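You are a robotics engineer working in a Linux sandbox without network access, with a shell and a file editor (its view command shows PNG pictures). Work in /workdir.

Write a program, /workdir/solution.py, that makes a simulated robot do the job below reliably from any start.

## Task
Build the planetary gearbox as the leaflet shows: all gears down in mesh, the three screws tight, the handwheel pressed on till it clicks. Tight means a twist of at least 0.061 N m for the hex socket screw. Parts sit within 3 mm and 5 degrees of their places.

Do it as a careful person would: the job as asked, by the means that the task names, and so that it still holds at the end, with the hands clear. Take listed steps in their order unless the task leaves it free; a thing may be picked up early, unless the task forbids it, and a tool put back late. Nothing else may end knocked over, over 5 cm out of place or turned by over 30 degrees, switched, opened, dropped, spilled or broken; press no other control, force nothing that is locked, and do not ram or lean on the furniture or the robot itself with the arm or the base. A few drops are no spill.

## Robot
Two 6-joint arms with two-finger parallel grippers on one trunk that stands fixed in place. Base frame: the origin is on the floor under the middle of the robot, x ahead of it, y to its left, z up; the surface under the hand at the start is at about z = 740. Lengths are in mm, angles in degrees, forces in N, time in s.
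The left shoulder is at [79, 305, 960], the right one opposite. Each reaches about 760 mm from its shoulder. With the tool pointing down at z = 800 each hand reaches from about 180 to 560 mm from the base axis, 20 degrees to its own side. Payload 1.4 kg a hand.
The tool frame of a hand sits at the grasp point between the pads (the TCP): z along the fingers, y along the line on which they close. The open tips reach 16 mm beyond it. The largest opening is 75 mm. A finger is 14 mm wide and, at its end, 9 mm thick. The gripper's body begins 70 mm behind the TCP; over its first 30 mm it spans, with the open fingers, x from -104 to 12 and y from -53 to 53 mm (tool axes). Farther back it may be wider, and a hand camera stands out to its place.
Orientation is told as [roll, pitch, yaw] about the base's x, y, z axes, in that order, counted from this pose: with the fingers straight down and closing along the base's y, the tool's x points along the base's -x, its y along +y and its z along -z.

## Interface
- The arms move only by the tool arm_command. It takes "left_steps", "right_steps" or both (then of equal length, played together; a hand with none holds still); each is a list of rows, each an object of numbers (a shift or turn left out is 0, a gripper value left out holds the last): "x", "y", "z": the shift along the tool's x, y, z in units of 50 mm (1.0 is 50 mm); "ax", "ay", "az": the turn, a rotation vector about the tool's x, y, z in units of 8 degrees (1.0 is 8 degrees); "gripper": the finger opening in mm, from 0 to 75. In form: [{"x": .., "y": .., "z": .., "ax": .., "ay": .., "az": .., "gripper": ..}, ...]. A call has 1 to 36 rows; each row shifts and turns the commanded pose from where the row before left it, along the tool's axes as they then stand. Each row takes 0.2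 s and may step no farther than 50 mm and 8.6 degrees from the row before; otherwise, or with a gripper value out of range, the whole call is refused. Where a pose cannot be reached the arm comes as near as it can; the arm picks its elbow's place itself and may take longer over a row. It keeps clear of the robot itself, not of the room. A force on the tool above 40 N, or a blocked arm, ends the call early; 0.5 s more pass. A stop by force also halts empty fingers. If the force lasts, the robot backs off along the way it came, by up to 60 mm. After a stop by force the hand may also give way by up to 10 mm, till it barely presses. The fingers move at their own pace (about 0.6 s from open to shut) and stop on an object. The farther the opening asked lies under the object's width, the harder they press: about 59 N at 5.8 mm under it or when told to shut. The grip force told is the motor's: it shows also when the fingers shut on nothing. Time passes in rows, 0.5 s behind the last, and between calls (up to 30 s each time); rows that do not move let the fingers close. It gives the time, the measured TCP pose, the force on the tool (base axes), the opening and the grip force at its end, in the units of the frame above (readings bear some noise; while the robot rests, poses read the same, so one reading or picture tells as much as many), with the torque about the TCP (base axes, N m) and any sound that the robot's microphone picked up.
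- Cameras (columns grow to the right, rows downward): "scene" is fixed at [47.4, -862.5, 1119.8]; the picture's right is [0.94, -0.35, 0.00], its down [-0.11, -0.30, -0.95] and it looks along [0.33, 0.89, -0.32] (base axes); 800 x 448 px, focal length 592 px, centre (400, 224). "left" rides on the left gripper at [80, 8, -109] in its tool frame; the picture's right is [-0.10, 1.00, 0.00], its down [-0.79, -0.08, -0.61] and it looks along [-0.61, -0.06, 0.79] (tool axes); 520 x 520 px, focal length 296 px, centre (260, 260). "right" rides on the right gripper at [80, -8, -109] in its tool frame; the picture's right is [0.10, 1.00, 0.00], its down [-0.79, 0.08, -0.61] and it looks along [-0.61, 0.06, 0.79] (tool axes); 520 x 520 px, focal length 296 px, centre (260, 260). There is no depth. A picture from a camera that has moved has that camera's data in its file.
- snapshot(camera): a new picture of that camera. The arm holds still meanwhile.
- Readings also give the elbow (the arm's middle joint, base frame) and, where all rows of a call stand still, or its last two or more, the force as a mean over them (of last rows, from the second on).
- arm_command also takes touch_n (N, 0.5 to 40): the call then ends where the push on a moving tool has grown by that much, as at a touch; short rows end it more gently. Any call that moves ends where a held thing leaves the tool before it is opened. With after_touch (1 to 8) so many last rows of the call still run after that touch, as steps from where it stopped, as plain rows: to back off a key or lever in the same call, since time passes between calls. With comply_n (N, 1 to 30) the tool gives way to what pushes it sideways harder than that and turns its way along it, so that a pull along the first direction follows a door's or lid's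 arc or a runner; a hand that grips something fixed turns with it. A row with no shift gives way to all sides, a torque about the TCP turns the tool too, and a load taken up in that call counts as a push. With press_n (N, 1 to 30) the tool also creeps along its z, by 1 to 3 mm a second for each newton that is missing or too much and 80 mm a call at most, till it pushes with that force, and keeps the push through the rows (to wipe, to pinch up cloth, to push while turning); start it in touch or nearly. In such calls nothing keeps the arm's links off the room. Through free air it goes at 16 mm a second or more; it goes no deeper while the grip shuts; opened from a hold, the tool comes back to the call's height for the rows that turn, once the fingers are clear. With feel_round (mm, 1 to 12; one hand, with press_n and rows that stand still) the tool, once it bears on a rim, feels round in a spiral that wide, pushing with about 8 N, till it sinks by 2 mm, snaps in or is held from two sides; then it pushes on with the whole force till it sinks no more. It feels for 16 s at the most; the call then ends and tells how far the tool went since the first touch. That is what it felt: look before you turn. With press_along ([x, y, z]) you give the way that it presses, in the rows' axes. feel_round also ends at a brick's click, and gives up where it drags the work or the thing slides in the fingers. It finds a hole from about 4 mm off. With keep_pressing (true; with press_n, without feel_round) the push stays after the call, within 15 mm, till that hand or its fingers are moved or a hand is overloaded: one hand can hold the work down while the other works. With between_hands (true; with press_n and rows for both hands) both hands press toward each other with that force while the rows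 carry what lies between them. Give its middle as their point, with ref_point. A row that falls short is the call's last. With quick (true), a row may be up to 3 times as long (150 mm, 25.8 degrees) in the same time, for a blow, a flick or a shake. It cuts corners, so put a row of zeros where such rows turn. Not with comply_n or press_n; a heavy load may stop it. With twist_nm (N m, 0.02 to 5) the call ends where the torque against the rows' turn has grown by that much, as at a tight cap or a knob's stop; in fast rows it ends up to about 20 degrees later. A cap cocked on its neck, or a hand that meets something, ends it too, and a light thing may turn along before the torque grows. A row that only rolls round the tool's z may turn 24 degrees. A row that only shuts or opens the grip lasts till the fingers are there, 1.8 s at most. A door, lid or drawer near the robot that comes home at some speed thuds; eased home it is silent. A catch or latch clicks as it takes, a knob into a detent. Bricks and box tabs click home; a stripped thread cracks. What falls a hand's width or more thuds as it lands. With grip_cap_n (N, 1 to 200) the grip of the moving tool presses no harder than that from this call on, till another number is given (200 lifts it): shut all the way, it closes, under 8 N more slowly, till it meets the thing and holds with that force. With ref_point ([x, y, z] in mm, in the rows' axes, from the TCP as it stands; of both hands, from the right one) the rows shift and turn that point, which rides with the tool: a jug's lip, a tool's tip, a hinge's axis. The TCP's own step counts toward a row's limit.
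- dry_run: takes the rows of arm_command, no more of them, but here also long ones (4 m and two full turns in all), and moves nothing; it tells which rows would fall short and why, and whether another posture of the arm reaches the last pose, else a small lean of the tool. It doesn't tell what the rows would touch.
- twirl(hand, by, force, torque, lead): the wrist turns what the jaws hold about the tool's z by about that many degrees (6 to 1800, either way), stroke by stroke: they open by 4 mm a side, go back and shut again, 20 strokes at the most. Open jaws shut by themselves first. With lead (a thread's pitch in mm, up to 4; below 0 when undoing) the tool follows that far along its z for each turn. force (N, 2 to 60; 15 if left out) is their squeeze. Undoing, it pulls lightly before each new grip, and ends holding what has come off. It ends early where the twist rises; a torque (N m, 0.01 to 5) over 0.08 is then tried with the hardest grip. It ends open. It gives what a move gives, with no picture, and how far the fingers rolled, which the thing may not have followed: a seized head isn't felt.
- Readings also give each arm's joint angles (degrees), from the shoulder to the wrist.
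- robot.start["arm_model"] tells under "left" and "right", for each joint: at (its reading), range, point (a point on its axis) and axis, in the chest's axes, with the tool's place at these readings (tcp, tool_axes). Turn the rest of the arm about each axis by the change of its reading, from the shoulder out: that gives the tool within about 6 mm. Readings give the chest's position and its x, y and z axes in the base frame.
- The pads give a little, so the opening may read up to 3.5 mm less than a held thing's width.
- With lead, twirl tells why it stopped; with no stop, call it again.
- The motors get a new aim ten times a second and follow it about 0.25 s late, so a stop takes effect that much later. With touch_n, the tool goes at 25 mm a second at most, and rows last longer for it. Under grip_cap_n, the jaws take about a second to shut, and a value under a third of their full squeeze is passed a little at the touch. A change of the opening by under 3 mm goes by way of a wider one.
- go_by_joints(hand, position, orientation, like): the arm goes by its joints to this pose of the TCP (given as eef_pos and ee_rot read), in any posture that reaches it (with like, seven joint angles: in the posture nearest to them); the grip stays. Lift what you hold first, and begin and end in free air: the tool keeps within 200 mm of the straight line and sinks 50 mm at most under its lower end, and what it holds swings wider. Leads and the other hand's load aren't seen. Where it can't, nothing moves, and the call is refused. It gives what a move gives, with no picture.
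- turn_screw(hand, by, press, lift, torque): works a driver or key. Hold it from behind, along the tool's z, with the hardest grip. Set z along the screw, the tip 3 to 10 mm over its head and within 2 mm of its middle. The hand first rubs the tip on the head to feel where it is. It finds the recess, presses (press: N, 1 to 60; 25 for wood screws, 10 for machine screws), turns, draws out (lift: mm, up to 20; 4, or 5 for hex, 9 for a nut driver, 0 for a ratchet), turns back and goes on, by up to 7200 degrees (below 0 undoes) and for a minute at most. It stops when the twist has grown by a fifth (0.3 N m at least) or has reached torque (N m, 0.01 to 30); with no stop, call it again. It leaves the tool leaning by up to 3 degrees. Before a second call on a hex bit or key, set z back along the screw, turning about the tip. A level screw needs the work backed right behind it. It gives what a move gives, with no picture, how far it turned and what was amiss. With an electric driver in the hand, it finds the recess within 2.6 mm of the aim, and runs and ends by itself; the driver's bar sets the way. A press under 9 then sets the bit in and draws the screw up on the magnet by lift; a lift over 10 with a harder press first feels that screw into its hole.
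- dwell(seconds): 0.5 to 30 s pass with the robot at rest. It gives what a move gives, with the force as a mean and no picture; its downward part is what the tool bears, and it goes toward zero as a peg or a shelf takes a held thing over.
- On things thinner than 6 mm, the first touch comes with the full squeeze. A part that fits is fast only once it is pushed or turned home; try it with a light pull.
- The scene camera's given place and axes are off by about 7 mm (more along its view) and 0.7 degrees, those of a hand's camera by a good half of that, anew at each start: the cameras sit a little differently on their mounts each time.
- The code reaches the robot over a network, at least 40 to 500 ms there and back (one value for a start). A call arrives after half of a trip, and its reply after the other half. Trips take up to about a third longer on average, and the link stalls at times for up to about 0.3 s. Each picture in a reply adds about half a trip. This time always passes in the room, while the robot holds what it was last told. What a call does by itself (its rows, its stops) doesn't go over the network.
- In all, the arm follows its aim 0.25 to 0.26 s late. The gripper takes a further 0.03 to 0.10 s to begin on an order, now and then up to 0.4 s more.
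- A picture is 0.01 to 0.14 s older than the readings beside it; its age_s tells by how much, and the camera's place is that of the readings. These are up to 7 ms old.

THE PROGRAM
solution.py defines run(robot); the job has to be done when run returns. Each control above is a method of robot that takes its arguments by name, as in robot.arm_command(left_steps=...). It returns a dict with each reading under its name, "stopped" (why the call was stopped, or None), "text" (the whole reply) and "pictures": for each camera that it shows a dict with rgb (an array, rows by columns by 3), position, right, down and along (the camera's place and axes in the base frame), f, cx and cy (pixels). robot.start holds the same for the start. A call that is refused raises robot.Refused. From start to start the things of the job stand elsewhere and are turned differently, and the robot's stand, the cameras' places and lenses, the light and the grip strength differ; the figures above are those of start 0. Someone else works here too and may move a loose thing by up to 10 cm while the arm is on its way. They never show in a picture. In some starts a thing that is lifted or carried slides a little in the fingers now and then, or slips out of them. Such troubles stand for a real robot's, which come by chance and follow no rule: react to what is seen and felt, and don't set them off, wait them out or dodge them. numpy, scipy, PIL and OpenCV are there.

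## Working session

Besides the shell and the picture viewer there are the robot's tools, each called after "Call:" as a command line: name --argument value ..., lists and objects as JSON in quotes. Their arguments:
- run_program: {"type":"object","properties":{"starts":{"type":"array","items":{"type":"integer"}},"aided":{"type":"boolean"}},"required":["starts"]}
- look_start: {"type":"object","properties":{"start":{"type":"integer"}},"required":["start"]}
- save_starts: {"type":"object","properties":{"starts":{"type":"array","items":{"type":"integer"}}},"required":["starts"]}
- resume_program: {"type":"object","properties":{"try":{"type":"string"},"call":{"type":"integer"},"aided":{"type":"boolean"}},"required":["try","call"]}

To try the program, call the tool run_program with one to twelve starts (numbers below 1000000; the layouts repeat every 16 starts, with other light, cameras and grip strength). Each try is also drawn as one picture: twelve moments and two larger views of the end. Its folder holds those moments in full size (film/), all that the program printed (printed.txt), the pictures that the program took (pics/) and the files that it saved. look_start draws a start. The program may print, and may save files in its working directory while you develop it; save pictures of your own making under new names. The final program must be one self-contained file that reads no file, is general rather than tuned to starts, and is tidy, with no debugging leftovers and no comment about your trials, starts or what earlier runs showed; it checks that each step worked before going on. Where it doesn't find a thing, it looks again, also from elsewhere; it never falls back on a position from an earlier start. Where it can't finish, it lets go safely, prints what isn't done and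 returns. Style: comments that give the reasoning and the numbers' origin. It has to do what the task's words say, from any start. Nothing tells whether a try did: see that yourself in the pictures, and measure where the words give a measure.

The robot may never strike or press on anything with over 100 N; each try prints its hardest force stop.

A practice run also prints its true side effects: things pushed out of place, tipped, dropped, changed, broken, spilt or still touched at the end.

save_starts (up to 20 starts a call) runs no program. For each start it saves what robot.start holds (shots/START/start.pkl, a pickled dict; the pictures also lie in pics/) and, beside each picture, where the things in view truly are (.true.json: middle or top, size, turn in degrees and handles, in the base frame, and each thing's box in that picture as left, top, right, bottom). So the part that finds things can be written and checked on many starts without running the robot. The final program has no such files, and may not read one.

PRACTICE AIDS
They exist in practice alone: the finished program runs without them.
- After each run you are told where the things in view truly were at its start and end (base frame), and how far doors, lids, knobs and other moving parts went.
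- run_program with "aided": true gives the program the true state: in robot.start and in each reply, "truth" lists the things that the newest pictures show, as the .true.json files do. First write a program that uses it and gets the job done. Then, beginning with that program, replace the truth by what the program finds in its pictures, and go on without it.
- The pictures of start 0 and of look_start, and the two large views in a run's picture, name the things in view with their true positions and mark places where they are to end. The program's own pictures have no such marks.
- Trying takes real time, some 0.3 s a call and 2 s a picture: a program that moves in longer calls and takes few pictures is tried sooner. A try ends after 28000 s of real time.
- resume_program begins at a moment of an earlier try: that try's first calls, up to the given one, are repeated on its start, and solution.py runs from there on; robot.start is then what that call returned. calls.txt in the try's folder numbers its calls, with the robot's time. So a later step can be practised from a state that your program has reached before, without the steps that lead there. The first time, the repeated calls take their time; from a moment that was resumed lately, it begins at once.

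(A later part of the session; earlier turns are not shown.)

```bash
cd /workdir; cat src/10_head.py src/20_view.py
```

```text
"""Build the planetary gearbox with two soft arms and their hand cameras."""
from contextlib import suppress
from functools import lru_cache
from itertools import groupby, product

import cv2
import numpy as np
from scipy.ndimage import map_coordinates
from scipy.optimize import least_squares
from scipy.spatial.transform import Rotation

TABLE = 740.0                   # height of the bench, from the robot's description
UP = np.array([0.0, 0.0, 1.0])
TIP = 16.0                      # the fingertips lie this far beyond the TCP


class Trouble(Exception):
    """A step did not work; the text says which."""


# ---------------------------------------------------------------- geometry

def about(axis, degrees):
    """Rotation matrix about x, y or z (0, 1, 2); for an array of angles, one matrix each."""
    c, s = np.cos(np.radians(degrees)), np.sin(np.radians(degrees))
    i, j = (axis + 1) % 3, (axis + 2) % 3
    R = np.zeros(np.shape(degrees) + (3, 3))
    R[..., axis, axis], R[..., i, i], R[..., j, j], R[..., i, j], R[..., j, i] = 1, c, c, -s, s
    return R


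def rx(degrees):
    return about(0, degrees)


def ry(degrees):
    return about(1, degrees)


def rz(degrees):
    return about(2, degrees)


def turn(vector):
    """Rotation matrix of a rotation vector in degrees."""
    return cv2.Rodrigues(np.radians(np.asarray(vector, float)))[0]


def turn_vector(matrix):
    return Rotation.from_matrix(matrix).as_rotvec(degrees=True)


DOWN = np.diag([-1.0, 1.0, -1.0])       # tool axes at roll = pitch = yaw = 0


def tool_axes(yaw, lean=0.0):
    """Tool axes with a level closing line; a lean above 0 points the fingers away from the camera."""
    return rz(yaw) @ ry(-lean) @ DOWN


def wrap(angle, period=360.0):
    return (angle + period / 2) % period - period / 2


def heading(vector):
    return np.degrees(np.arctan2(vector[1], vector[0]))


def polar(radius, angle, z=0.0):
    angle = np.radians(angle)
    return np.stack(np.broadcast_arrays(radius * np.cos(angle), radius * np.sin(angle), z), -1)


def circle(radius, z=0.0, count=48):
    return polar(radius, np.arange(count) * 360.0 / count, z)


def flat(vector):
    """Length of the level part of a vector."""
    return float(np.hypot(vector[0], vector[1]))


def slant(axes):
    """Degrees by which a part's own z is off the vertical."""
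    return float(np.degrees(np.arccos(np.clip(axes[2, 2], -1, 1))))


class Pose:
    """Place and axes (columns) of a tool, a camera or a part."""

    def __init__(self, place, axes=np.eye(3)):
        self.p = np.array(place, float)
        self.R = np.array(axes, float)

    def __matmul__(self, other):
        return Pose(self.at(other.p), self.R @ other.R)

    def at(self, points):
        return np.asarray(points, float) @ self.R.T + self.p

    def inverse(self):
        return Pose(-self.R.T @ self.p, self.R.T)

    def moved(self, shift, rotation=(0, 0, 0)):
        """Shifted, and turned about its own origin; both along the outer axes."""
        return Pose(self.p + shift, turn(rotation) @ self.R)

    @property
    def yaw(self):
        return heading(self.R[:, 0])


# -------------------------------------------------------------- kinematics
# Link lengths taken from robot.start["arm_model"]; they give the read pose within 0.2 mm.
SHOULDER_OUT, UPPER_ARM, FOREARM, FOREARM_SIDE, WRIST = 20.2, 264.0, 245.0, 60.0, 73.8
TCP_FROM_WRIST = np.array([44.1, 0.0, 166.6])
# The joints' ranges; the elbow is kept from stretching fully, where it has no hold on the reach.
LOWEST = np.array([-148.0, -88.0, 24.0, -88.0, 2.0, -118.0])
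HIGHEST = np.array([173.0, 118.0, 175.0, 88.0, 178.0, 118.0])


def shoulder(side):
    """Where the first axis passes the shoulder's height; side is 1 for right, -1 for left."""
    return np.array([60.0, -300.0 * side, 960.0])


def forward(q, side):
    """The tool's pose at these joint angles; rows of angles give rows of places and axes."""
    q = np.transpose(q)
    R = rz(side * q[0])
    p = shoulder(side) + R @ [SHOULDER_OUT, 0, 0]
    for angle, link in ((q[1], [0, 0, UPPER_ARM]), (q[2], [-FOREARM_SIDE, 0, FOREARM]), (q[3], [0, 0, WRIST])):
        R = R @ ry(angle)
        p = p + R @ link
    R = R @ rx(side * (q[4] - 90)) @ rz(side * q[5])
    return Pose(p + R @ TCP_FROM_WRIST, R)


def inverse(pose, side):
    """Elbow-up joint angles for a tool pose, or None beyond reach."""
    wrist = pose.p - pose.R @ TCP_FROM_WRIST - shoulder(side)
    swing = heading(wrist)
    wrist, rest = rz(-swing) @ wrist, rz(-swing) @ pose.R
    pitch = np.degrees(np.arctan2(rest[0, 2], rest[2, 2])) % 360
    rest = ry(-pitch) @ rest
    sway = np.degrees(np.arctan2(-rest[1, 2], rest[2, 2]))
    roll = heading((rx(-sway) @ rest)[:, 0])
    x, _, z = wrist - [SHOULDER_OUT, 0, 0] - ry(pitch) @ [0, 0, WRIST]
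    forearm = np.hypot(FOREARM, FOREARM_SIDE)
    cosine = (x * x + z * z - UPPER_ARM ** 2 - forearm ** 2) / (2 * UPPER_ARM * forearm)
    if abs(cosine) > 1:
        return None
    bend = np.arccos(cosine)
    upper = np.degrees(np.arctan2(x, z) - np.arctan2(forearm * np.sin(bend), UPPER_ARM + forearm * cosine))
    elbow = np.degrees(bend + np.arctan2(FOREARM_SIDE, FOREARM))
    return np.array([side * swing, upper, elbow, pitch - upper - elbow, 90 + side * sway, side * roll])


def leeway(q):
    """Degrees left to the nearest end of a joint's range."""
    return -90.0 if q is None else float(min(np.min(q - LOWEST), np.min(HIGHEST - q)))


# ---------------------------------------------------------------- pictures

def camera_mount(side):
    """The hand camera in the tool frame as the description gives it (axes: right, down, along)."""
    axes = np.array([[0.0975 * side, 0.9952, 0.0], [-0.787, 0.077 * side, -0.612], [-0.6092, 0.0597 * side, 0.7908]])
    return Pose([80.0, -8.0 * side, -109.0], Rotation.from_matrix(axes.T).as_matrix())


# A finger's outline as its camera sees it: x, distance from the pad's face, z (measured in pictures).
FINGER_OUTLINE = np.array([[-20.61, 0.15, -1.23], [-4.64, 0.0, 15.72], [5.51, 0.09, 16.0],
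                           [6.07, 2.66, 16.86], [6.18, 7.56, -10.99], [6.49, 10.21, -18.13]])
FINGER_ROOT = np.array([[7.0, 25.0, -53.0], [7.0, 0.0, -66.0], [-100.0, 0.0, -66.0], [-62.0, 0.0, -38.0]])
BODY_EDGE = np.array([[9.0, -66.0, -54.0], [9.0, 66.0, -54.0], [25.0, 50.0, -125.0], [25.0, -50.0, -125.0]])


def blur(image, sigma):
    return cv2.GaussianBlur(image, (0, 0), sigma)


def ramp(value, low, high):
    """0 at low, 1 at high, straight in between."""
    return np.clip((value - low) / (high - low), 0, 1)


def sample(image, pixels):
    return map_coordinates(image, [pixels[..., 1], pixels[..., 0]], order=1, mode="constant", cval=np.nan)


def edge_search(image, pixels, normals, reach):
    """The steepest rise in brightness along each normal: where it is, and how steep."""
    steps = np.arange(-reach - 1, reach + 1.01, 0.5)
    profile = sample(image, pixels[:, None] + normals[:, None] * steps[:, None])
    rise = profile[:, 2:] - profile[:, :-2]
    outside = np.isnan(rise).any(1)
    rise, steps = np.nan_to_num(rise), steps[1:-1]
    best = np.clip(np.argmax(rise, 1), 1, len(steps) - 2)
    a, b, c = (rise[np.arange(len(best)), best + k] for k in (-1, 0, 1))
    offset = steps[best] + 0.5 * np.clip(0.5 * (a - c) / np.minimum(a - 2 * b + c, -1e-6), -1, 1)
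    return pixels + normals * offset[:, None], np.where(outside, 0, b)


def peak(scores):
    """Column, row (with fractions) and height of the highest score."""
    row, column = np.unravel_index(np.argmax(scores[1:-1, 1:-1]), scores[1:-1, 1:-1].shape)
    row, column = row + 1, column + 1

    def vertex(a, b, c):
        return float(np.clip(0.5 * (a - c) / min(a - 2 * b + c, -1e-9), -1, 1))
    return (column + vertex(*scores[row, column - 1:column + 2]),
            row + vertex(*scores[row - 1:row + 2, column]), float(scores[row, column]))


class View:
    """A hand camera's picture. Its pose comes from the joint readings and the hand's calibration."""

    def __init__(self, hand, picture):
        self.hand = hand
        self.rgb = picture["rgb"] * hand.gains
        self.size = np.array(self.rgb.shape[1::-1])
        self.focal = picture["f"]
        self.centre = np.array([picture["cx"], picture["cy"]]) - 0.5        # pixel centres count from 0
        axes = Rotation.from_matrix(np.array([picture[key] for key in ("right", "down", "along")]).T)
        told = Pose(picture["position"], axes.as_matrix())
        q = inverse(told @ camera_mount(hand.side).inverse(), hand.side)       # it has more digits than the readings
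        self.q = hand.q if q is None else q - [hand.play, 0, 0, 0, 0, 0]
        self.opening = hand.opening
        self.tints, self.sighted = {}, {}
        self.update()

    def balance(self, gains):
        self.rgb, self.tints = self.rgb * gains, {}

    def tinted(self, tint):
        if tint not in self.tints:
            self.tints[tint] = tint(self.rgb).astype(np.float32)
        return self.tints[tint]

    def update(self):
        """Take over the hand's present calibration."""
        self.tool = self.hand.true_pose(self.q)
        self.camera = self.tool @ self.hand.mount
        self.free = np.ones(self.rgb.shape[:2], np.uint8)
        self.blank(self.free, self.tool.at(BODY_EDGE))
        for sign in (1, -1):
            finger = (np.vstack([FINGER_OUTLINE, FINGER_ROOT]) + [0, self.opening / 2, 0]) * [1, sign, 1]
            self.blank(self.free, self.tool.at(finger[:6]))
            self.blank(self.free, self.tool.at(finger[[0, 4, 5, 6, 7, 8, 9]]))
        self.free = cv2.erode(self.free, np.ones((5, 5), np.uint8))

    def project(self, points, camera=None):
        camera = camera or self.camera
        local = (np.asarray(points, float) - camera.p) @ camera.R
        return local[..., :2] / np.maximum(local[..., 2:], 1.0) * self.focal + self.centre

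    def locate(self, pixels, z):
        """Where the rays through these pixels meet the level plane at height z."""
        offsets = (np.asarray(pixels, float) - self.centre) / self.focal
        rays = np.concatenate([offsets, np.ones_like(offsets[..., :1])], -1) @ self.camera.R.T
        return self.camera.p + rays * ((z - self.camera.p[2]) / np.minimum(rays[..., 2:], -1e-3))

    def scale(self, point):
        """Pixels per mm at a point."""
        return self.focal / max((point - self.camera.p) @ self.camera.R[:, 2], 1.0)

    def blank(self, mask, points):
        """Clear the mask behind the convex hull of the points."""
        pixels = np.clip(self.project(points), -4000, 4000)
        cv2.fillConvexPoly(mask, cv2.convexHull(np.rint(pixels).astype(np.int32)), 0)

    def free_of(self, solids):
        """The part of the picture that neither the gripper nor one of these convex solids hides."""
        mask = self.free.copy()
        for points in solids:
            self.blank(mask, points)
        return mask

    def shows(self, points, mask=None):
        mask = self.free if mask is None else mask
        return np.nan_to_num(sample(mask.astype(np.float32), self.project(np.atleast_2d(points)))) > 0.99

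    def from_above(self, image, pose, half, step):
        """The picture as it falls on the x-y plane of a pose; columns go along x, rows along y."""
        ticks = np.arange(-round(half / step), round(half / step) + 1) * step
        x, y = np.meshgrid(ticks, ticks)
        pixels = self.project(pose.at(np.dstack([x, y, 0 * x]))).astype(np.float32)
        return cv2.remap(image, pixels[..., 0], pixels[..., 1], cv2.INTER_LINEAR)

    def find_pattern(self, image, pose, pattern, reach, step):
        """Best place, within reach of a pose and in its plane, for a pattern sampled at this step."""
        patch = self.from_above(image, pose, len(pattern) // 2 * step + reach, step)
        scores = cv2.matchTemplate(patch, pattern, cv2.TM_CCOEFF_NORMED)
        column, row, score = peak(np.nan_to_num(scores))
        middle = (len(scores) - 1) / 2
        return pose.at([(column - middle) * step, (row - middle) * step, 0]), score


def ring_pattern(levels, half, step, soft=0.5):
    """Concentric rings: levels is a list of (outer radius, brightness), from the inside out."""
    ticks = np.arange(-round(half / step), round(half / step) + 1) * step
    radius = np.hypot(*np.meshgrid(ticks, ticks))
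    pattern = np.full(radius.shape, float(levels[0][1]))
    for (edge, inner), (_, outer) in zip(levels, levels[1:]):
        pattern += (outer - inner) * ramp(radius, edge - soft / 2, edge + soft / 2)
    return pattern.astype(np.float32)


# ---------------------------------------------------------------- the base
# Measured in pictures: a disc of 132 x 10 mm with a bevelled edge, three hollow posts 30 mm from
# its middle that end 28 mm above the bench. The base's own frame lies on the bench, x through a post.
DISC_RADIUS, DISC_TOP, POST_CIRCLE, POST_TOP = 66.0, 10.0, 30.0, 28.0
POST_ANGLES = (0.0, 120.0, 240.0)
DISC_RIMS = np.vstack([circle(65.9, 0, 120), circle(65.9, 9.2, 120), circle(65.1, DISC_TOP, 120)])
POST_PATTERN = ring_pattern([(2.1, 0.3), (3.4, 1), (99, 0)], 4.35, 0.15)


def outline(view, pose, points):
    """The points on the outline of a convex part, their pixels, and the outward normals there."""
    pixels = view.project(pose.at(points))
    order = cv2.convexHull(pixels.astype(np.float32), returnPoints=False)[:, 0]
    pixels = pixels[order]
    along = np.roll(pixels, -1, 0) - pixels
    along /= np.maximum(np.linalg.norm(along, axis=1, keepdims=True), 1e-9)
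    along += np.roll(along, 1, 0)
    normals = along[:, ::-1] * [1, -1] / np.maximum(np.linalg.norm(along, axis=1, keepdims=True), 1e-9)
    return points[order], pixels, normals * np.sign(np.sum(normals * (pixels - pixels.mean(0))))


def post_tops(view, base, mask):
    """The bright rings on top of the posts that show: (point on the base, pixel) each."""
    grey = view.rgb[..., :2].mean(2)
    found = []
    for angle in POST_ANGLES:
        top = polar(POST_CIRCLE, angle, POST_TOP - 0.6)         # the light catches their bevels
        if view.shows(base.at(top + circle(4.0, 0, 8)), mask).all():
            place, score = view.find_pattern(grey, base @ Pose(top), POST_PATTERN, 2.1, 0.15)
            if score > 0.45:
                found.append((top, view.project(place)))
    return found


def base_yaw(view, base, mask):
    """The turn of the base at which bright rings lie where its posts should begin and end."""
    step, angles, along = 0.5, np.arange(0, 360.0, 0.5), 0
    for z, levels in ((POST_TOP, [(2.1, 0.3), (3.4, 1), (99, 0)]), (DISC_TOP, [(4, 0.5), (6, 1), (99, 0)])):
        patch = view.from_above(view.rgb[..., :2].mean(2), base @ Pose([0, 0, z]), 43, step)
        scores = cv2.matchTemplate(patch, ring_pattern(levels, levels[1][0] + 1.5, step), cv2.TM_CCOEFF_NORMED)
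        rings = polar(POST_CIRCLE, angles, z)
        scores = sample(cv2.dilate(scores, np.ones((5, 5))), rings[:, :2] / step + (len(scores) - 1) / 2)
        along = along + scores * view.shows(base.at(rings), mask)
    return angles[np.argmax(blur(np.tile(along.reshape(3, -1).sum(0), 3)[None], 3)[0, 240:480])]


def fit_base(view, base, hidden=(), doubt=4.0, tilt_doubt=0.3, posts=True, find_yaw=False):
    """The base's pose in this view, from its grey rim against the wood and from its posts.

    doubt is how far off (mm) the given pose may be. None when the picture does not bear it out.
    """
    mask = cv2.erode(view.free_of(hidden), np.ones((5, 5), np.uint8))
    reds = blur(view.rgb[..., 0] - 0.8 * view.rgb[..., 2], 0.6)         # wood stays redder even in shadow
    warmth = blur(view.rgb[..., 0] - view.rgb[..., 2], 1.2)
    reaches = [2, 2]
    while reaches[0] < doubt * view.scale(base.p):
        reaches.insert(0, reaches[0] * 1.6)
    guess, tops = base, []
    for count, reach in enumerate(reaches):
        points, pixels, normals = outline(view, base, DISC_RIMS)
        edges, rise = edge_search(warmth if reach > 4 else reds, pixels, normals, reach)
        # Only an edge with the base's grey inside and wood outside is its rim.
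        cool, warm = (np.nan_to_num(sample(warmth, edges + k * normals)) for k in (-3, 3))
        good = view.shows(base.at(points), mask) & (rise > 0) & (warm > cool + 0.23 * np.abs(warm) + 3)
        if good.sum() < 20:
            return None
        good &= rise > 0.3 * np.median(rise[good])
        if posts and count == len(reaches) - 1:
            if find_yaw:
                return fit_base(view, base @ Pose([0, 0, 0], rz(base_yaw(view, base, mask))), hidden, 2, tilt_doubt)
            tops = post_tops(view, base, mask)

        def misfit(x):
            pose = base.moved(x[:3], x[3:])
            rim = np.sum((view.project(pose.at(points[good])) - edges[good]) * normals[good], 1)
            marks = [2 * (view.project(pose.at(top)) - pixel) for top, pixel in tops]
            expected = [*pose.R[:2, 2] * 57.3 / tilt_doubt, (pose.p[2] - guess.p[2]) / doubt,
                        x[5] / (5 if tops else 0.01)]
            return np.concatenate([rim, *marks, np.array(expected) * reach / 4])

        def loss(squares):
            """Stray edges count little; what is expected of the pose always counts in full."""
            grown = 1 + np.where(np.arange(len(squares)) < len(squares) - 4, squares, 0)
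            return np.array([np.where(grown > 1, np.log(grown), squares), 1 / grown, (grown > 1) * -1 / grown ** 2])
        fit = least_squares(misfit, np.zeros(6), loss=loss, f_scale=reach / 5)
        base = base.moved(fit.x[:3], fit.x[3:])
    close = np.abs(fit.fun[:good.sum()]) < 0.6
    if close.sum() < max(20, 0.6 * good.sum()):
        return None
    base.rim_points, base.posts_seen = int(close.sum()), len(tops)
    return base


def spot_base(view, near=None, reach=260, laden=False):
    """Middle of the grey disc in a view, and how well it stands out from the wood."""
    r, b = view.rgb[..., 0] + 8, view.rgb[..., 2] + 8
    inside = view.tinted(wood) == 0 if laden else (b > 0.82 * r) & (r < 1.1 * np.percentile(r, 75))
    signs = np.where(inside, 1.0, -1.0).astype(np.float32) * view.free
    if near is None:
        near = view.locate(view.centre - [0, 90], TABLE)
    plane, step = Pose([near[0], near[1], TABLE + DISC_TOP]), 3.0
    pattern = ring_pattern([(60, 1), (71, 0), (86, -1.5), (999, 0)], 87, step)
    scores = cv2.matchTemplate(view.from_above(signs, plane, 87 + reach, step), pattern, cv2.TM_CCORR)
    column, row, score = peak(scores / np.abs(pattern).sum())
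    middle = (len(scores) - 1) / 2
    return plane.at([(column - middle) * step, (row - middle) * step, -DISC_TOP]), score


# ------------------------------------------------------------- calibration

def finger_points(opening):
    """Points along both fingers' outlines in the tool frame, and the outline's direction at each."""
    points, directions = [], []
    for sign in (1, -1):
        corners = (FINGER_OUTLINE + [0, opening / 2, 0]) * [1, sign, 1]
        for start, end, count in zip(corners, corners[1:], (10, 6, 2, 10, 6)):
            shares = np.linspace(0.2, 0.8, count) if count > 2 else np.array([0.4, 0.6])
            points.append(start + shares[:, None] * (end - start))
            directions.append(np.tile(sign * (end - start), (count, 1)))
    return np.vstack(points), np.vstack(directions)


def finger_edges(views):
    """Where the open fingers' outlines lie in these views of one hand: points, pixels and normals.

    The fingers keep their place in the picture while the bench goes by, so the median picture shows
    them dark on an even ground.
    """
    view = views[0]
    image = blur(np.median([v.rgb[..., 0] for v in views], 0).astype(np.float32), 0.7)
    points, directions = finger_points(np.mean([v.opening for v in views]))
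    mount = camera_mount(view.hand.side)
    along = view.project(points + 0.01 * directions, mount) - view.project(points, mount)
    normals = along[:, ::-1] * [1, -1] / np.linalg.norm(along, axis=1, keepdims=True)
    coarse = blur(np.log(image + 10), 2)
    ticks = np.arange(-14, 14.1, 2)                 # the mounts differ by up to about 10 mm
    shifts = np.stack(np.meshgrid(ticks, ticks, ticks), -1).reshape(-1, 3)
    pixels = view.project(points - shifts[:, None], mount)
    contrast = np.mean(sample(coarse, pixels + 2.5 * normals) - sample(coarse, pixels - 2.5 * normals), 1)
    shift = shifts[np.nanargmax(contrast)]
    for reach in (5, 3, 2):
        edges, rise = edge_search(image, view.project(points - shift, mount), normals, reach)
        good = rise > 0.3 * np.median(rise)
        shift = least_squares(lambda x: np.sum((view.project(points - x, mount) - edges) * normals, 1)[good],
                              shift, loss="soft_l1", f_scale=0.3).x
    return points[good], edges[good], normals[good]


def calibrate(hands, base, marks=()):
    """Fit each arm's joint offsets and camera mount, and the base's place, to all that was seen.

    marks holds, for each part that several views show, a list of (view, point on the part).
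    The expected spreads: joint readings 1.5 degrees, mounts 4 mm and 0.3 degrees (from the
    description); play in the joints leaves 1 mm and 0.2 degrees in each sighting.
    """
    spread = np.tile([1.5] * 6 + [4.0] * 3 + [0.3] * 3, len(hands))
    shown = [(k, view, point) for k, mark in enumerate(marks) for view, point in mark]
    member = np.array([k for k, _, _ in shown], int)
    rays = np.array([view.camera.inverse().at(point) for _, view, point in shown]).reshape(-1, 3)
    heights = np.array([point[2] for _, _, point in shown])
    angles = np.array([view.q for _, view, _ in shown]).reshape(-1, 6)
    sides = np.array([view.hand.side for _, view, _ in shown])
    doubts = 1.0 + (np.linalg.norm(rays, axis=1) / 300) ** 3

    def cameras(hand, q):
        tools = forward(q + hand.offsets, hand.side)
        return tools.p + tools.R @ hand.mount.p, tools.R @ hand.mount.R

    def unpack(x):
        for k, hand in enumerate(hands):
            own = x[3 + 12 * k:15 + 12 * k]
            hand.offsets, hand.mount = own[:6], camera_mount(hand.side).moved(own[6:9], own[9:])
        return base.moved([x[0], x[1], 0], [0, 0, x[2]])

    def misfit(x):
        moved = unpack(x)
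        errors, places = [x[:3] / 100, x[3:] / spread], np.zeros((len(shown), 2))
        for hand in hands:
            view, (points, edges, normals) = hand.fingers
            errors.append(np.sum((view.project(points, hand.mount) - edges) * normals, 1) / 0.5)
            if hand.sightings:
                eyes, axes = cameras(hand, np.array([q for q, _ in hand.sightings]))
                offsets = np.array([seen.p for _, seen in hand.sightings])
                R = moved.R.T @ axes @ np.array([seen.R for _, seen in hand.sightings])
                turned = np.column_stack([R[:, :2, 2] * 57.3, wrap(heading(R[:, :, 0].T), 120)])
                weights = np.minimum(1.0, 200 / np.linalg.norm(offsets, axis=1, keepdims=True))
                errors += [(eyes + np.einsum("nij,nj->ni", axes, offsets) - moved.p) * weights, turned / 0.2 * weights]
            own = sides == hand.side
            eyes, axes = cameras(hand, angles[own])
            along = np.einsum("nij,nj->ni", axes, rays[own])
            places[own] = (eyes + along * ((heights[own] - eyes[:, 2]) / along[:, 2])[:, None])[:, :2]
        for column in places.T:
            means = np.bincount(member, column / doubts ** 2) / np.bincount(member, 1 / doubts ** 2)
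            errors.append((column - means[member]) / doubts)
        return np.concatenate([error.ravel() for error in errors])
    fit = least_squares(misfit, np.zeros(3 + len(spread)), loss="soft_l1", f_scale=1.5, ftol=1e-5)
    return unpack(fit.x)
```

```bash
cd /workdir; cat src/30_parts.py
```

```text
# ---------------------------------------------------------------- the parts
# Sizes were measured in close pictures. A part's own frame lies in the middle of its underside;
# its x goes through a tooth (through a gap of the ring, along an arm of the keeper).

def disc(radius, x=0.0, y=0.0):
    return circle(radius, 0, 40)[:, :2] + [x, y]


def box(x0, x1, y0, y1):
    return np.array([[x0, y0], [x1, y0], [x1, y1], [x0, y1]], float)


def toothed(count, flank):
    """Outline of a gear; flank lists (radius, half width) from a tooth's foot to its tip."""
    radii, widths = np.array(flank, float).T
    angles = np.degrees(widths / radii)
    angles = np.concatenate([-angles, angles[::-1]]) + np.arange(count)[:, None] * 360.0 / count
    return polar(np.concatenate([radii, radii[::-1]]), angles)[..., :2].reshape(-1, 2)


def three_arms(length, half_width, hub):
    end = polar(half_width, np.arange(-90, 91, 45.0))[:, :2] + [length - half_width, 0]
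    root = np.degrees(np.arcsin(half_width / hub))
    arm = np.vstack([end, polar(hub, np.linspace(root, 120 - root, 3))[:, :2]])
    return np.vstack([arm @ rz(angle)[:2, :2].T for angle in POST_ANGLES])


def channels(rgb, sigma=0.6):
    return np.moveaxis(blur(rgb, sigma) + 6, -1, 0)


def blue(rgb):
    r, g, b = channels(rgb)
    return np.maximum(b - 0.7 * r - 0.5 * g, 0)


def yellow(rgb):
    r, g, b = channels(rgb)
    return np.maximum(np.minimum(g, 1.8 * r - g) - 1.2 * b, 0) * ramp(g / r, 0.64, 0.74) * ramp(b / g, 0.6, 0.46)


def orange(rgb):
    r, g, b = channels(rgb)
    return np.maximum(r - 0.9 * g - 0.6 * b, 0) * ramp(g / r, 0.8, 0.7) * ramp(b / g, 0.9, 0.75)


def red(rgb):
    r, g, b = channels(rgb)
    return np.maximum(r - 1.2 * g, 0) * ramp(r / g, 1.25, 1.45) * ramp(b / g, 0.65, 0.8)


def white(rgb):
    r, g, b = channels(rgb)
    return np.maximum(np.minimum(r, 3 * b - 2 * r), 0)


def bright(rgb):
    return np.log(channels(rgb, 0.4).mean(0) / 6)


def dark(rgb):
    """How much darker a spot is than what lies round it."""
    r = channels(rgb, 0.4)[0]
    return 1 - r / cv2.morphologyEx(blur(r, 1.0), cv2.MORPH_CLOSE, np.ones((25, 25), np.uint8))


@lru_cache(maxsize=None)
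def evened(tint):
    """A tint against its strongest value nearby, which takes out the fingers' shadows."""
    def even(rgb):
        image = tint(rgb).astype(np.float32)
        return image / (blur(cv2.dilate(image, np.ones((9, 9), np.uint8)), 2.2) + 6)
    return tint if tint in (bright, dark) else even


class Kind:
    """A kind of part: a stack of prisms (bottom, top, outlines, shade of the side, shade of the top)."""

    def __init__(self, name, count, tint, layers, period=0.0, margin=3.0, fine=0.25):
        self.name, self.count, self.tint, self.layers = name, count, tint, layers
        self.period = period            # the turn after which it looks the same; 0 if it is round
        self.margin, self.fine = margin, fine
        self.height = max(layer[1] for layer in layers)
        self.middle = (self.height + min(layer[0] for layer in layers)) / 2
        self.radius = max(np.linalg.norm(np.vstack(layer[2]), axis=1).max() for layer in layers)

    def hull(self, pose, grown=0.0):
        rims = [circle(np.linalg.norm(np.vstack(outlines), axis=1).max() + grown, z, 16)
                for bottom, top, outlines, _, _ in self.layers for z in (0 if bottom == top else bottom, top)]
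        return pose.at(np.vstack(rims))

    def solids(self, pose, grown=0.0):
        """Convex solids that together cover the part; the ring and the keeper leave room to look past them."""
        if self.radius < 30:
            return [self.hull(pose, grown)]
        if self.period < 120:
            pieces = [np.vstack([polar(r, a + np.array([0, 10, 20])) for r in (46 - grown, 57.5 + grown)])
                      for a in range(0, 360, 20)]
        else:
            arm = np.column_stack([box(-5, 54 + grown, -10 - grown, 10 + grown), np.zeros(4)])
            pieces = [arm @ rz(angle).T for angle in POST_ANGLES]
        return [pose.at(np.vstack([piece, piece + UP * self.height])) for piece in pieces]

    def draw(self, eye, yaw, half, step):
        """The part's tops, its sides and its surroundings, as a camera at eye casts them on the plane at mid-height."""
        size = 2 * round(half / step) + 1
        canvas = np.zeros((2 * size, 2 * size, 3), np.uint8)
        slope = flat(eye) / max(eye[2] - self.height, 1.0)
        for bottom, top, outlines, side, face in self.layers:
            outlines = [points @ rz(yaw)[:2, :2].T for points in outlines]
            for z in np.linspace(bottom, top, 1 + int(np.ceil((top - bottom) * slope / max(step, 0.5)))):
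                grow = (eye[2] - self.height / 2) / (eye[2] - z)
                cast = [np.rint((((points - eye[:2]) * grow + eye[:2]) * 2 / step + size - 0.5) * 16).astype(np.int32)
                        for points in outlines]
                cv2.fillPoly(canvas, cast, (int(250 * face), 0, 1) if z == top else (0, int(250 * side), 1), shift=4)
        shades = cv2.resize(canvas[..., :2].astype(np.float32) / 250, (size, size), interpolation=cv2.INTER_AREA)
        support = cv2.distanceTransform(1 - canvas[::2, ::2, 2], cv2.DIST_L2, 3) <= self.margin / step
        return shades, support.astype(np.float32)

    def match(self, view, image, mask, pose, reach, step, yaws, gain=1.0):
        """The best of the poses near this one, by correlation over what is not hidden.

        How bright the sides are against the tops depends on the light: gain is the factor on the
        sides' shade, and the result tells in .gain which one would have fitted best.
        """
        eye = pose.inverse().at(view.camera.p)
        plane = pose @ Pose([0, 0, self.height / 2])
        half = self.radius + self.margin + 1 + self.height / 2 * min(flat(eye) / max(eye[2] - self.height, 1), 3)
        wide = (round(half / step) + round(reach / step) + 1) * step
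        patch = view.from_above(image, plane, wide, step)
        seen = (view.from_above(mask, plane, wide, step) > 0.99).astype(np.float32)
        patch = patch * seen / max(float((patch * seen).max()), 1e-6)

        def total(a, b):
            return cv2.matchTemplate(a, b, cv2.TM_CCORR)
        results = []
        for yaw in yaws:
            faces, support = self.draw(eye, yaw, half, step)
            faces = blur(faces, 0.9 / view.scale(pose.p) / step)
            shades = (faces[..., 0] + gain * faces[..., 1]) * support
            n, both = total(seen, support) + 1e-3, total(patch, shades)
            found, wanted = total(patch, support), total(seen, shades)
            spread = (total(patch * patch, support) - found ** 2 / n) * (total(seen, shades ** 2) - wanted ** 2 / n)
            share = wanted / shades.sum()
            scores = (both - found * wanted / n) / np.sqrt(np.maximum(spread, 0) + (0.004 * n) ** 2) * (share > 0.2)
            column, row, score = peak(scores)
            results.append((score, column, row, share[round(row), round(column)], yaw, faces, support))
        best = int(np.argmax([result[0] for result in results]))
        score, column, row, share, yaw, faces, support = results[best]
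        if 0 < best < len(yaws) - 1:
            a, c = results[best - 1][0], results[best + 1][0]
            yaw += (yaws[1] - yaws[0]) * 0.5 * (a - c) / min(a - 2 * score + c, -1e-9)
        window = np.s_[round(row):round(row) + len(support), round(column):round(column) + len(support)]
        used = seen[window] * support > 0
        tops, sides, _ = np.linalg.lstsq(np.column_stack([faces[used], support[used]]), patch[window][used], rcond=None)[0]
        middle = (len(scores) - 1) / 2
        pose = pose @ Pose([(column - middle) * step, (row - middle) * step, 0], rz(yaw))
        pose.score, pose.share, pose.gain = score, float(share), float(np.clip(sides / max(tops, 1e-3), 0.3, 2.2))
        return pose

    def fit(self, view, pose, reach=6.0, hidden=(), any_yaw=True, coarse=False):
        """The part's pose in a view, sought in the plane of the given one; with .score and visible .share."""
        image, mask = view.tinted(evened(self.tint)), view.free_of(hidden).astype(np.float32)
        step = max(0.8 / view.scale(pose.p), self.radius / 60, reach / 60)
        count = int(np.ceil(np.radians(self.period) * self.radius / max(2 * step, 1.2))) if any_yaw else 0
        count = min(count, 20)
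        yaws = np.arange(count) * self.period / count if count > 1 else [0.0]
        pose = self.match(view, image, mask, pose, reach, step, yaws)
        if coarse:
            return pose
        notch = self.period / count if count > 1 else min(self.period / 6, 3.0)
        for spread in (notch, 0, notch / 2):
            pose = self.match(view, image, mask, pose, max(2 * step, 1.0), self.fine,
                              [-spread, 0, spread] if spread else [0.0], pose.gain)
        return pose


def gear(count, flank, end, height, side, more=()):
    """The layers of a gear. Its teeth taper over 2.5 mm at both faces, from this flank to that at the end."""
    between = (np.array(flank) + end) / 2
    levels = (0, 1.2, 2.5, height - 2.5, height - 1.2, height)
    return [(bottom, top, [*more, toothed(count, shape)], side, 1)
            for bottom, top, shape in zip(levels, levels[1:], (end, between, flank, between, end))]


PLANET = Kind("planet", 3, blue, gear(18, [(15.4, 1.7), (18, 1.35), (19.6, 0.7)], [(15.4, 1.3), (17.4, 0.6), (18.9, 0.3)],
                                      14, 0.5, [disc(7)]), period=20)
SUN = Kind("sun gear", 1, yellow, gear(12, [(9.4, 1.5), (12, 1.35), (13.6, 0.65)], [(9.4, 1.2), (11.4, 0.6), (12.9, 0.3)], 14, 0.9)
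           + [(14, 26, [disc(4.8)], 0.9, 1), (26, 38, [disc(4)], 0.9, 1)], period=30)
RING = Kind("ring gear", 1, orange, gear(48, [(46.4, 2.3), (48, 1.75), (50.5, 0.85)], [(47.1, 2.7), (48.6, 2.4), (50.5, 1.2)],
                                         15, 0.5, [disc(57)]), period=7.5, fine=0.4)
KEEPER = Kind("keeper", 1, white, [
    (0, 8, [three_arms(54, 8, 13.5), disc(5.4)] + [disc(2.75, *polar(30, a)[:2]) for a in POST_ANGLES], 0.5, 1)],
    period=120, fine=0.3)
HANDWHEEL = Kind("handwheel", 1, red, [(0, 13, [disc(16.5)], 0.7, 1), (13, 16, [disc(15.5)], 0.7, 1)])
# A bearing's steel mirrors its surroundings; the dark seal between its rings is what shows steadily.
BEARING = Kind("bearing", 3, bright, [(7, 7, [disc(11), disc(4.2)], 1, 1), (6.6, 6.6, [disc(9.25), disc(6)], 0.2, 0.2)],
               margin=0, fine=0.2)
SCREW = Kind("screw", 3, dark, [(0, 0.7, [disc(1.6)], 1, 1), (0.7, 1.4, [disc(2.1)], 1, 1), (1.4, 10, [disc(2.5)], 1, 1),
                                (10, 14.5, [disc(4.1)], 1, 1), (14.5, 15, [disc(3.7)], 1, 1)], fine=0.2)
# A screw that has fallen over rests on its head's edge and its tip, which points along x and 11.5 degrees down.
LYING = Kind("lying screw", 0, dark, [
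    (max(z - half, 0), z + half, [box(x0, x1, -width, width)], 1, 1)
    for x0, x1, z, radius in ((-7.1, -2.4, 4.6, 4.2), (-2.4, 2, 3.7, 2.5), (2, 6.2, 2.85, 2.5), (6.2, 7.5, 2.3, 1.9))
    for half, width in radius * np.array([[0.97, 0.35], [0.72, 0.72], [0.35, 0.97]])], period=360, fine=0.2)
STOOD_UP = Pose([7.5, 0, 2.2], ry(-78.5))       # the frame of the standing screw in that of the lying one
PARTS = (BEARING, SUN, PLANET, RING, KEEPER, SCREW, HANDWHEEL)

# The board that carries the bearings and the key's holder; its frame lies on the bench under the key.
BOARD_SIDES = (-57, 39, -33, 176)
BOARD_TOP, PEG_SHOULDER, PEG_TOP, HOLDER_TOP, HANDLE_BOTTOM, HANDLE_TOP = 12.0, 18.0, 23.0, 60.0, 108.0, 135.0
PEGS = [(15.0, 55.0 + 46 * k) for k in range(3)]
HANDLE = Kind("key", 1, red, [(0, HANDLE_TOP - HANDLE_BOTTOM, [box(-36, 36, -10, 10)], 0.7, 1)], period=180, fine=1.0)
BOARD = Kind("board", 1, dark, [
    (0, BOARD_TOP, [box(*BOARD_SIDES)], 1, 0),
    (BOARD_TOP, BOARD_TOP, [disc(2.8, -31, 75 + 38 * k) for k in range(3)], 1, 1),
    (BOARD_TOP, PEG_SHOULDER, [disc(6, *peg) for peg in PEGS], 0.8, 0.8),
    (PEG_SHOULDER, PEG_TOP, [disc(3.5, *peg) for peg in PEGS], 0.8, 0.8),
    (BOARD_TOP, HOLDER_TOP, [disc(10.5)], 0.7, 0.7)], period=360, fine=1.0)


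WOOD = np.array([155.0, 135.0, 96.0])       # the bench's colour, as a mean over many cameras and lights


def wood(rgb):
    r, g, b = channels(rgb, 1.0)
    return (b < 0.86 * g) & (b > 0.42 * g) & (g > 0.72 * r) & (g < r)


def wood_gains(views):
    """The factors on a camera's channels that give the bench its usual colour."""
    pixels = np.vstack([view.rgb[view.tinted(wood) * view.free > 0] for view in views] + [[WOOD]])
    return (WOOD / np.median(pixels, 0)).astype(np.float32)


def wood_level(view):
    """How bright the bench is in this picture."""
    return float(np.median(np.append(view.rgb[..., 0][view.tinted(wood) > 0], 150)))


def blobs(mask):
    """Middle, area and longest extent (pixels) of each patch in a mask."""
    _, _, stats, middles = cv2.connectedComponentsWithStats(mask.astype(np.uint8))
    return zip(middles[1:], stats[1:, 4], stats[1:, 2:4].max(1))


def hunches(view, kind, z):
    """Places where a patch of the right colour and size suggests a part that stands at height z."""
    image = view.tinted(kind.tint) * view.free
    if kind is BEARING:
        r, _, b = channels(view.rgb)
        steel = ((b > 0.8 * r) & (r > 60)).astype(np.uint8)
        mask = cv2.morphologyEx(steel, cv2.MORPH_CLOSE, np.ones((5, 5))) * view.free
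    elif kind is SCREW:
        mask = (image > 0.55) & (view.tinted(white) < 60)
    elif kind is KEEPER:
        mask = image > 0.7 * wood_level(view)
    else:
        mask = image > 12
    for middle, area, extent in blobs(mask):
        place = view.locate(middle, z + kind.height / 2)
        size = view.scale(place) * np.hypot(2 * kind.radius, kind.height)
        if 0.4 * size < extent < 1.7 * size and area > 0.03 * size ** 2 and flat(place - view.camera.p) < 620:
            yield Pose([place[0], place[1], z])


def grain(rgb):
    r = channels(rgb, 0.7)[0]
    return np.abs(r / blur(r, 2.0) - 1)


def surroundings(view, kind, pose):
    """The pixels round a part that show wood, and their share of all that lies round it."""
    around = pose.at(np.vstack([circle(kind.radius + gap, 0) for gap in (6, 12)]))
    pixels = view.project(around[view.shows(around, view.free_of([kind.hull(pose, 2)]))])
    wooden = pixels[sample(view.tinted(wood), pixels) > 0.5]
    return wooden, len(wooden) / max(len(pixels), 9)


def sightings(view, kind, z):
    """The parts of one kind that a view shows, roughly, if they stand at height z."""
    if kind not in view.sighted:
        view.sighted[kind] = []
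        for guess in hunches(view, kind, z):
            if kind is HANDLE or surroundings(view, kind, guess)[1] > 0.4:      # the leaflet's drawings are on white
                pose = kind.fit(view, guess, 0.8 * kind.radius + 2, coarse=True)
                if pose.score > (0.52 if kind is SCREW else 0.6) and pose.share > 0.45:     # a screw may be lying
                    weight = (pose.score - 0.5) * pose.share * min(view.scale(pose.p), 1.0)
                    view.sighted[kind].append((view.project(pose.at([0, 0, kind.middle])), pose, weight))
    found = []
    for pixel, first, weight in view.sighted[kind]:         # the calibration may have changed since
        pose = Pose(view.locate(pixel, z + kind.middle) - UP * kind.middle, first.R)
        pose.view, pose.share, pose.weight = view, first.share, weight
        found.append(pose)
    return found


def agree(poses, within):
    """Merge sightings of the same thing; those that most pictures bear out come first."""
    groups = []
    for pose in sorted(poses, key=lambda pose: -pose.weight):
        group = next((group for group in groups if flat(group[0].p - pose.p) < within), None)
        if group is None:
            groups.append([pose])
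        else:
            group.append(pose)
    merged = []
    for group in groups:
        weights = np.array([pose.weight for pose in group])
        pose = Pose(np.average([pose.p for pose in group], 0, weights ** 2), group[0].R)
        pose.weight, pose.group = weights.sum(), group
        merged.append(pose)
    return sorted(merged, key=lambda pose: -pose.weight)


def judge_screw(views, place, hidden, believed=SCREW):
    """Whether a dark spot is more like a standing or a lying screw in all the nearest views: kind and pose."""
    views = [view for view in views if view.shows(SCREW.hull(place), view.free_of(hidden)).mean() > 0.4]
    views = sorted(views, key=lambda view: -view.scale(place.p))[:6]

    def trial(kind, yaw):
        fits = [kind.fit(view, Pose(place.p, rz(yaw)), 7, hidden, any_yaw=False, coarse=True) for view in views]
        shares = [fit.share ** 2 for fit in fits] + [0.03]
        pose = Pose(np.average([fit.p for fit in fits] + [place.p], 0, shares), rz(yaw))
        pose.score = np.average([fit.score for fit in fits] + [0], weights=shares) - 0.04 * (kind is not believed)
        return kind, pose
    options = [trial(LYING, yaw) for yaw in range(0, 360, 24)]
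    best = max(options, key=lambda option: option[1].score)[1]
    options += [trial(LYING, best.yaw + step) for step in (-12, -6, 6, 12)] + [trial(SCREW, 0)]
    kind, pose = max(options, key=lambda option: option[1].score)
    # Knots look much like screws, but are less black; so do slots in the plywood of other kits, but it has no grain.
    core = pose.at(circle(2, kind.middle, 8))
    black = np.median([np.nan_to_num(sample(view.tinted(dark), view.project(core))).max() for view in views] or [0])
    grainy = np.median(np.hstack([sample(view.tinted(grain), surroundings(view, kind, pose)[0]) for view in views] + [0]))
    pose.weight = 0.01 + ramp(pose.score, 0.6, 0.95) ** 2 * ramp(black, 0.35, 0.6) * ramp(grainy, 0.003, 0.015)
    note("   judged", kind.name, pose.p, pose.yaw, pose.score, max(o[1].score for o in options if o[0] is not kind), grainy * 100, black, len(views))
    return kind, pose
```

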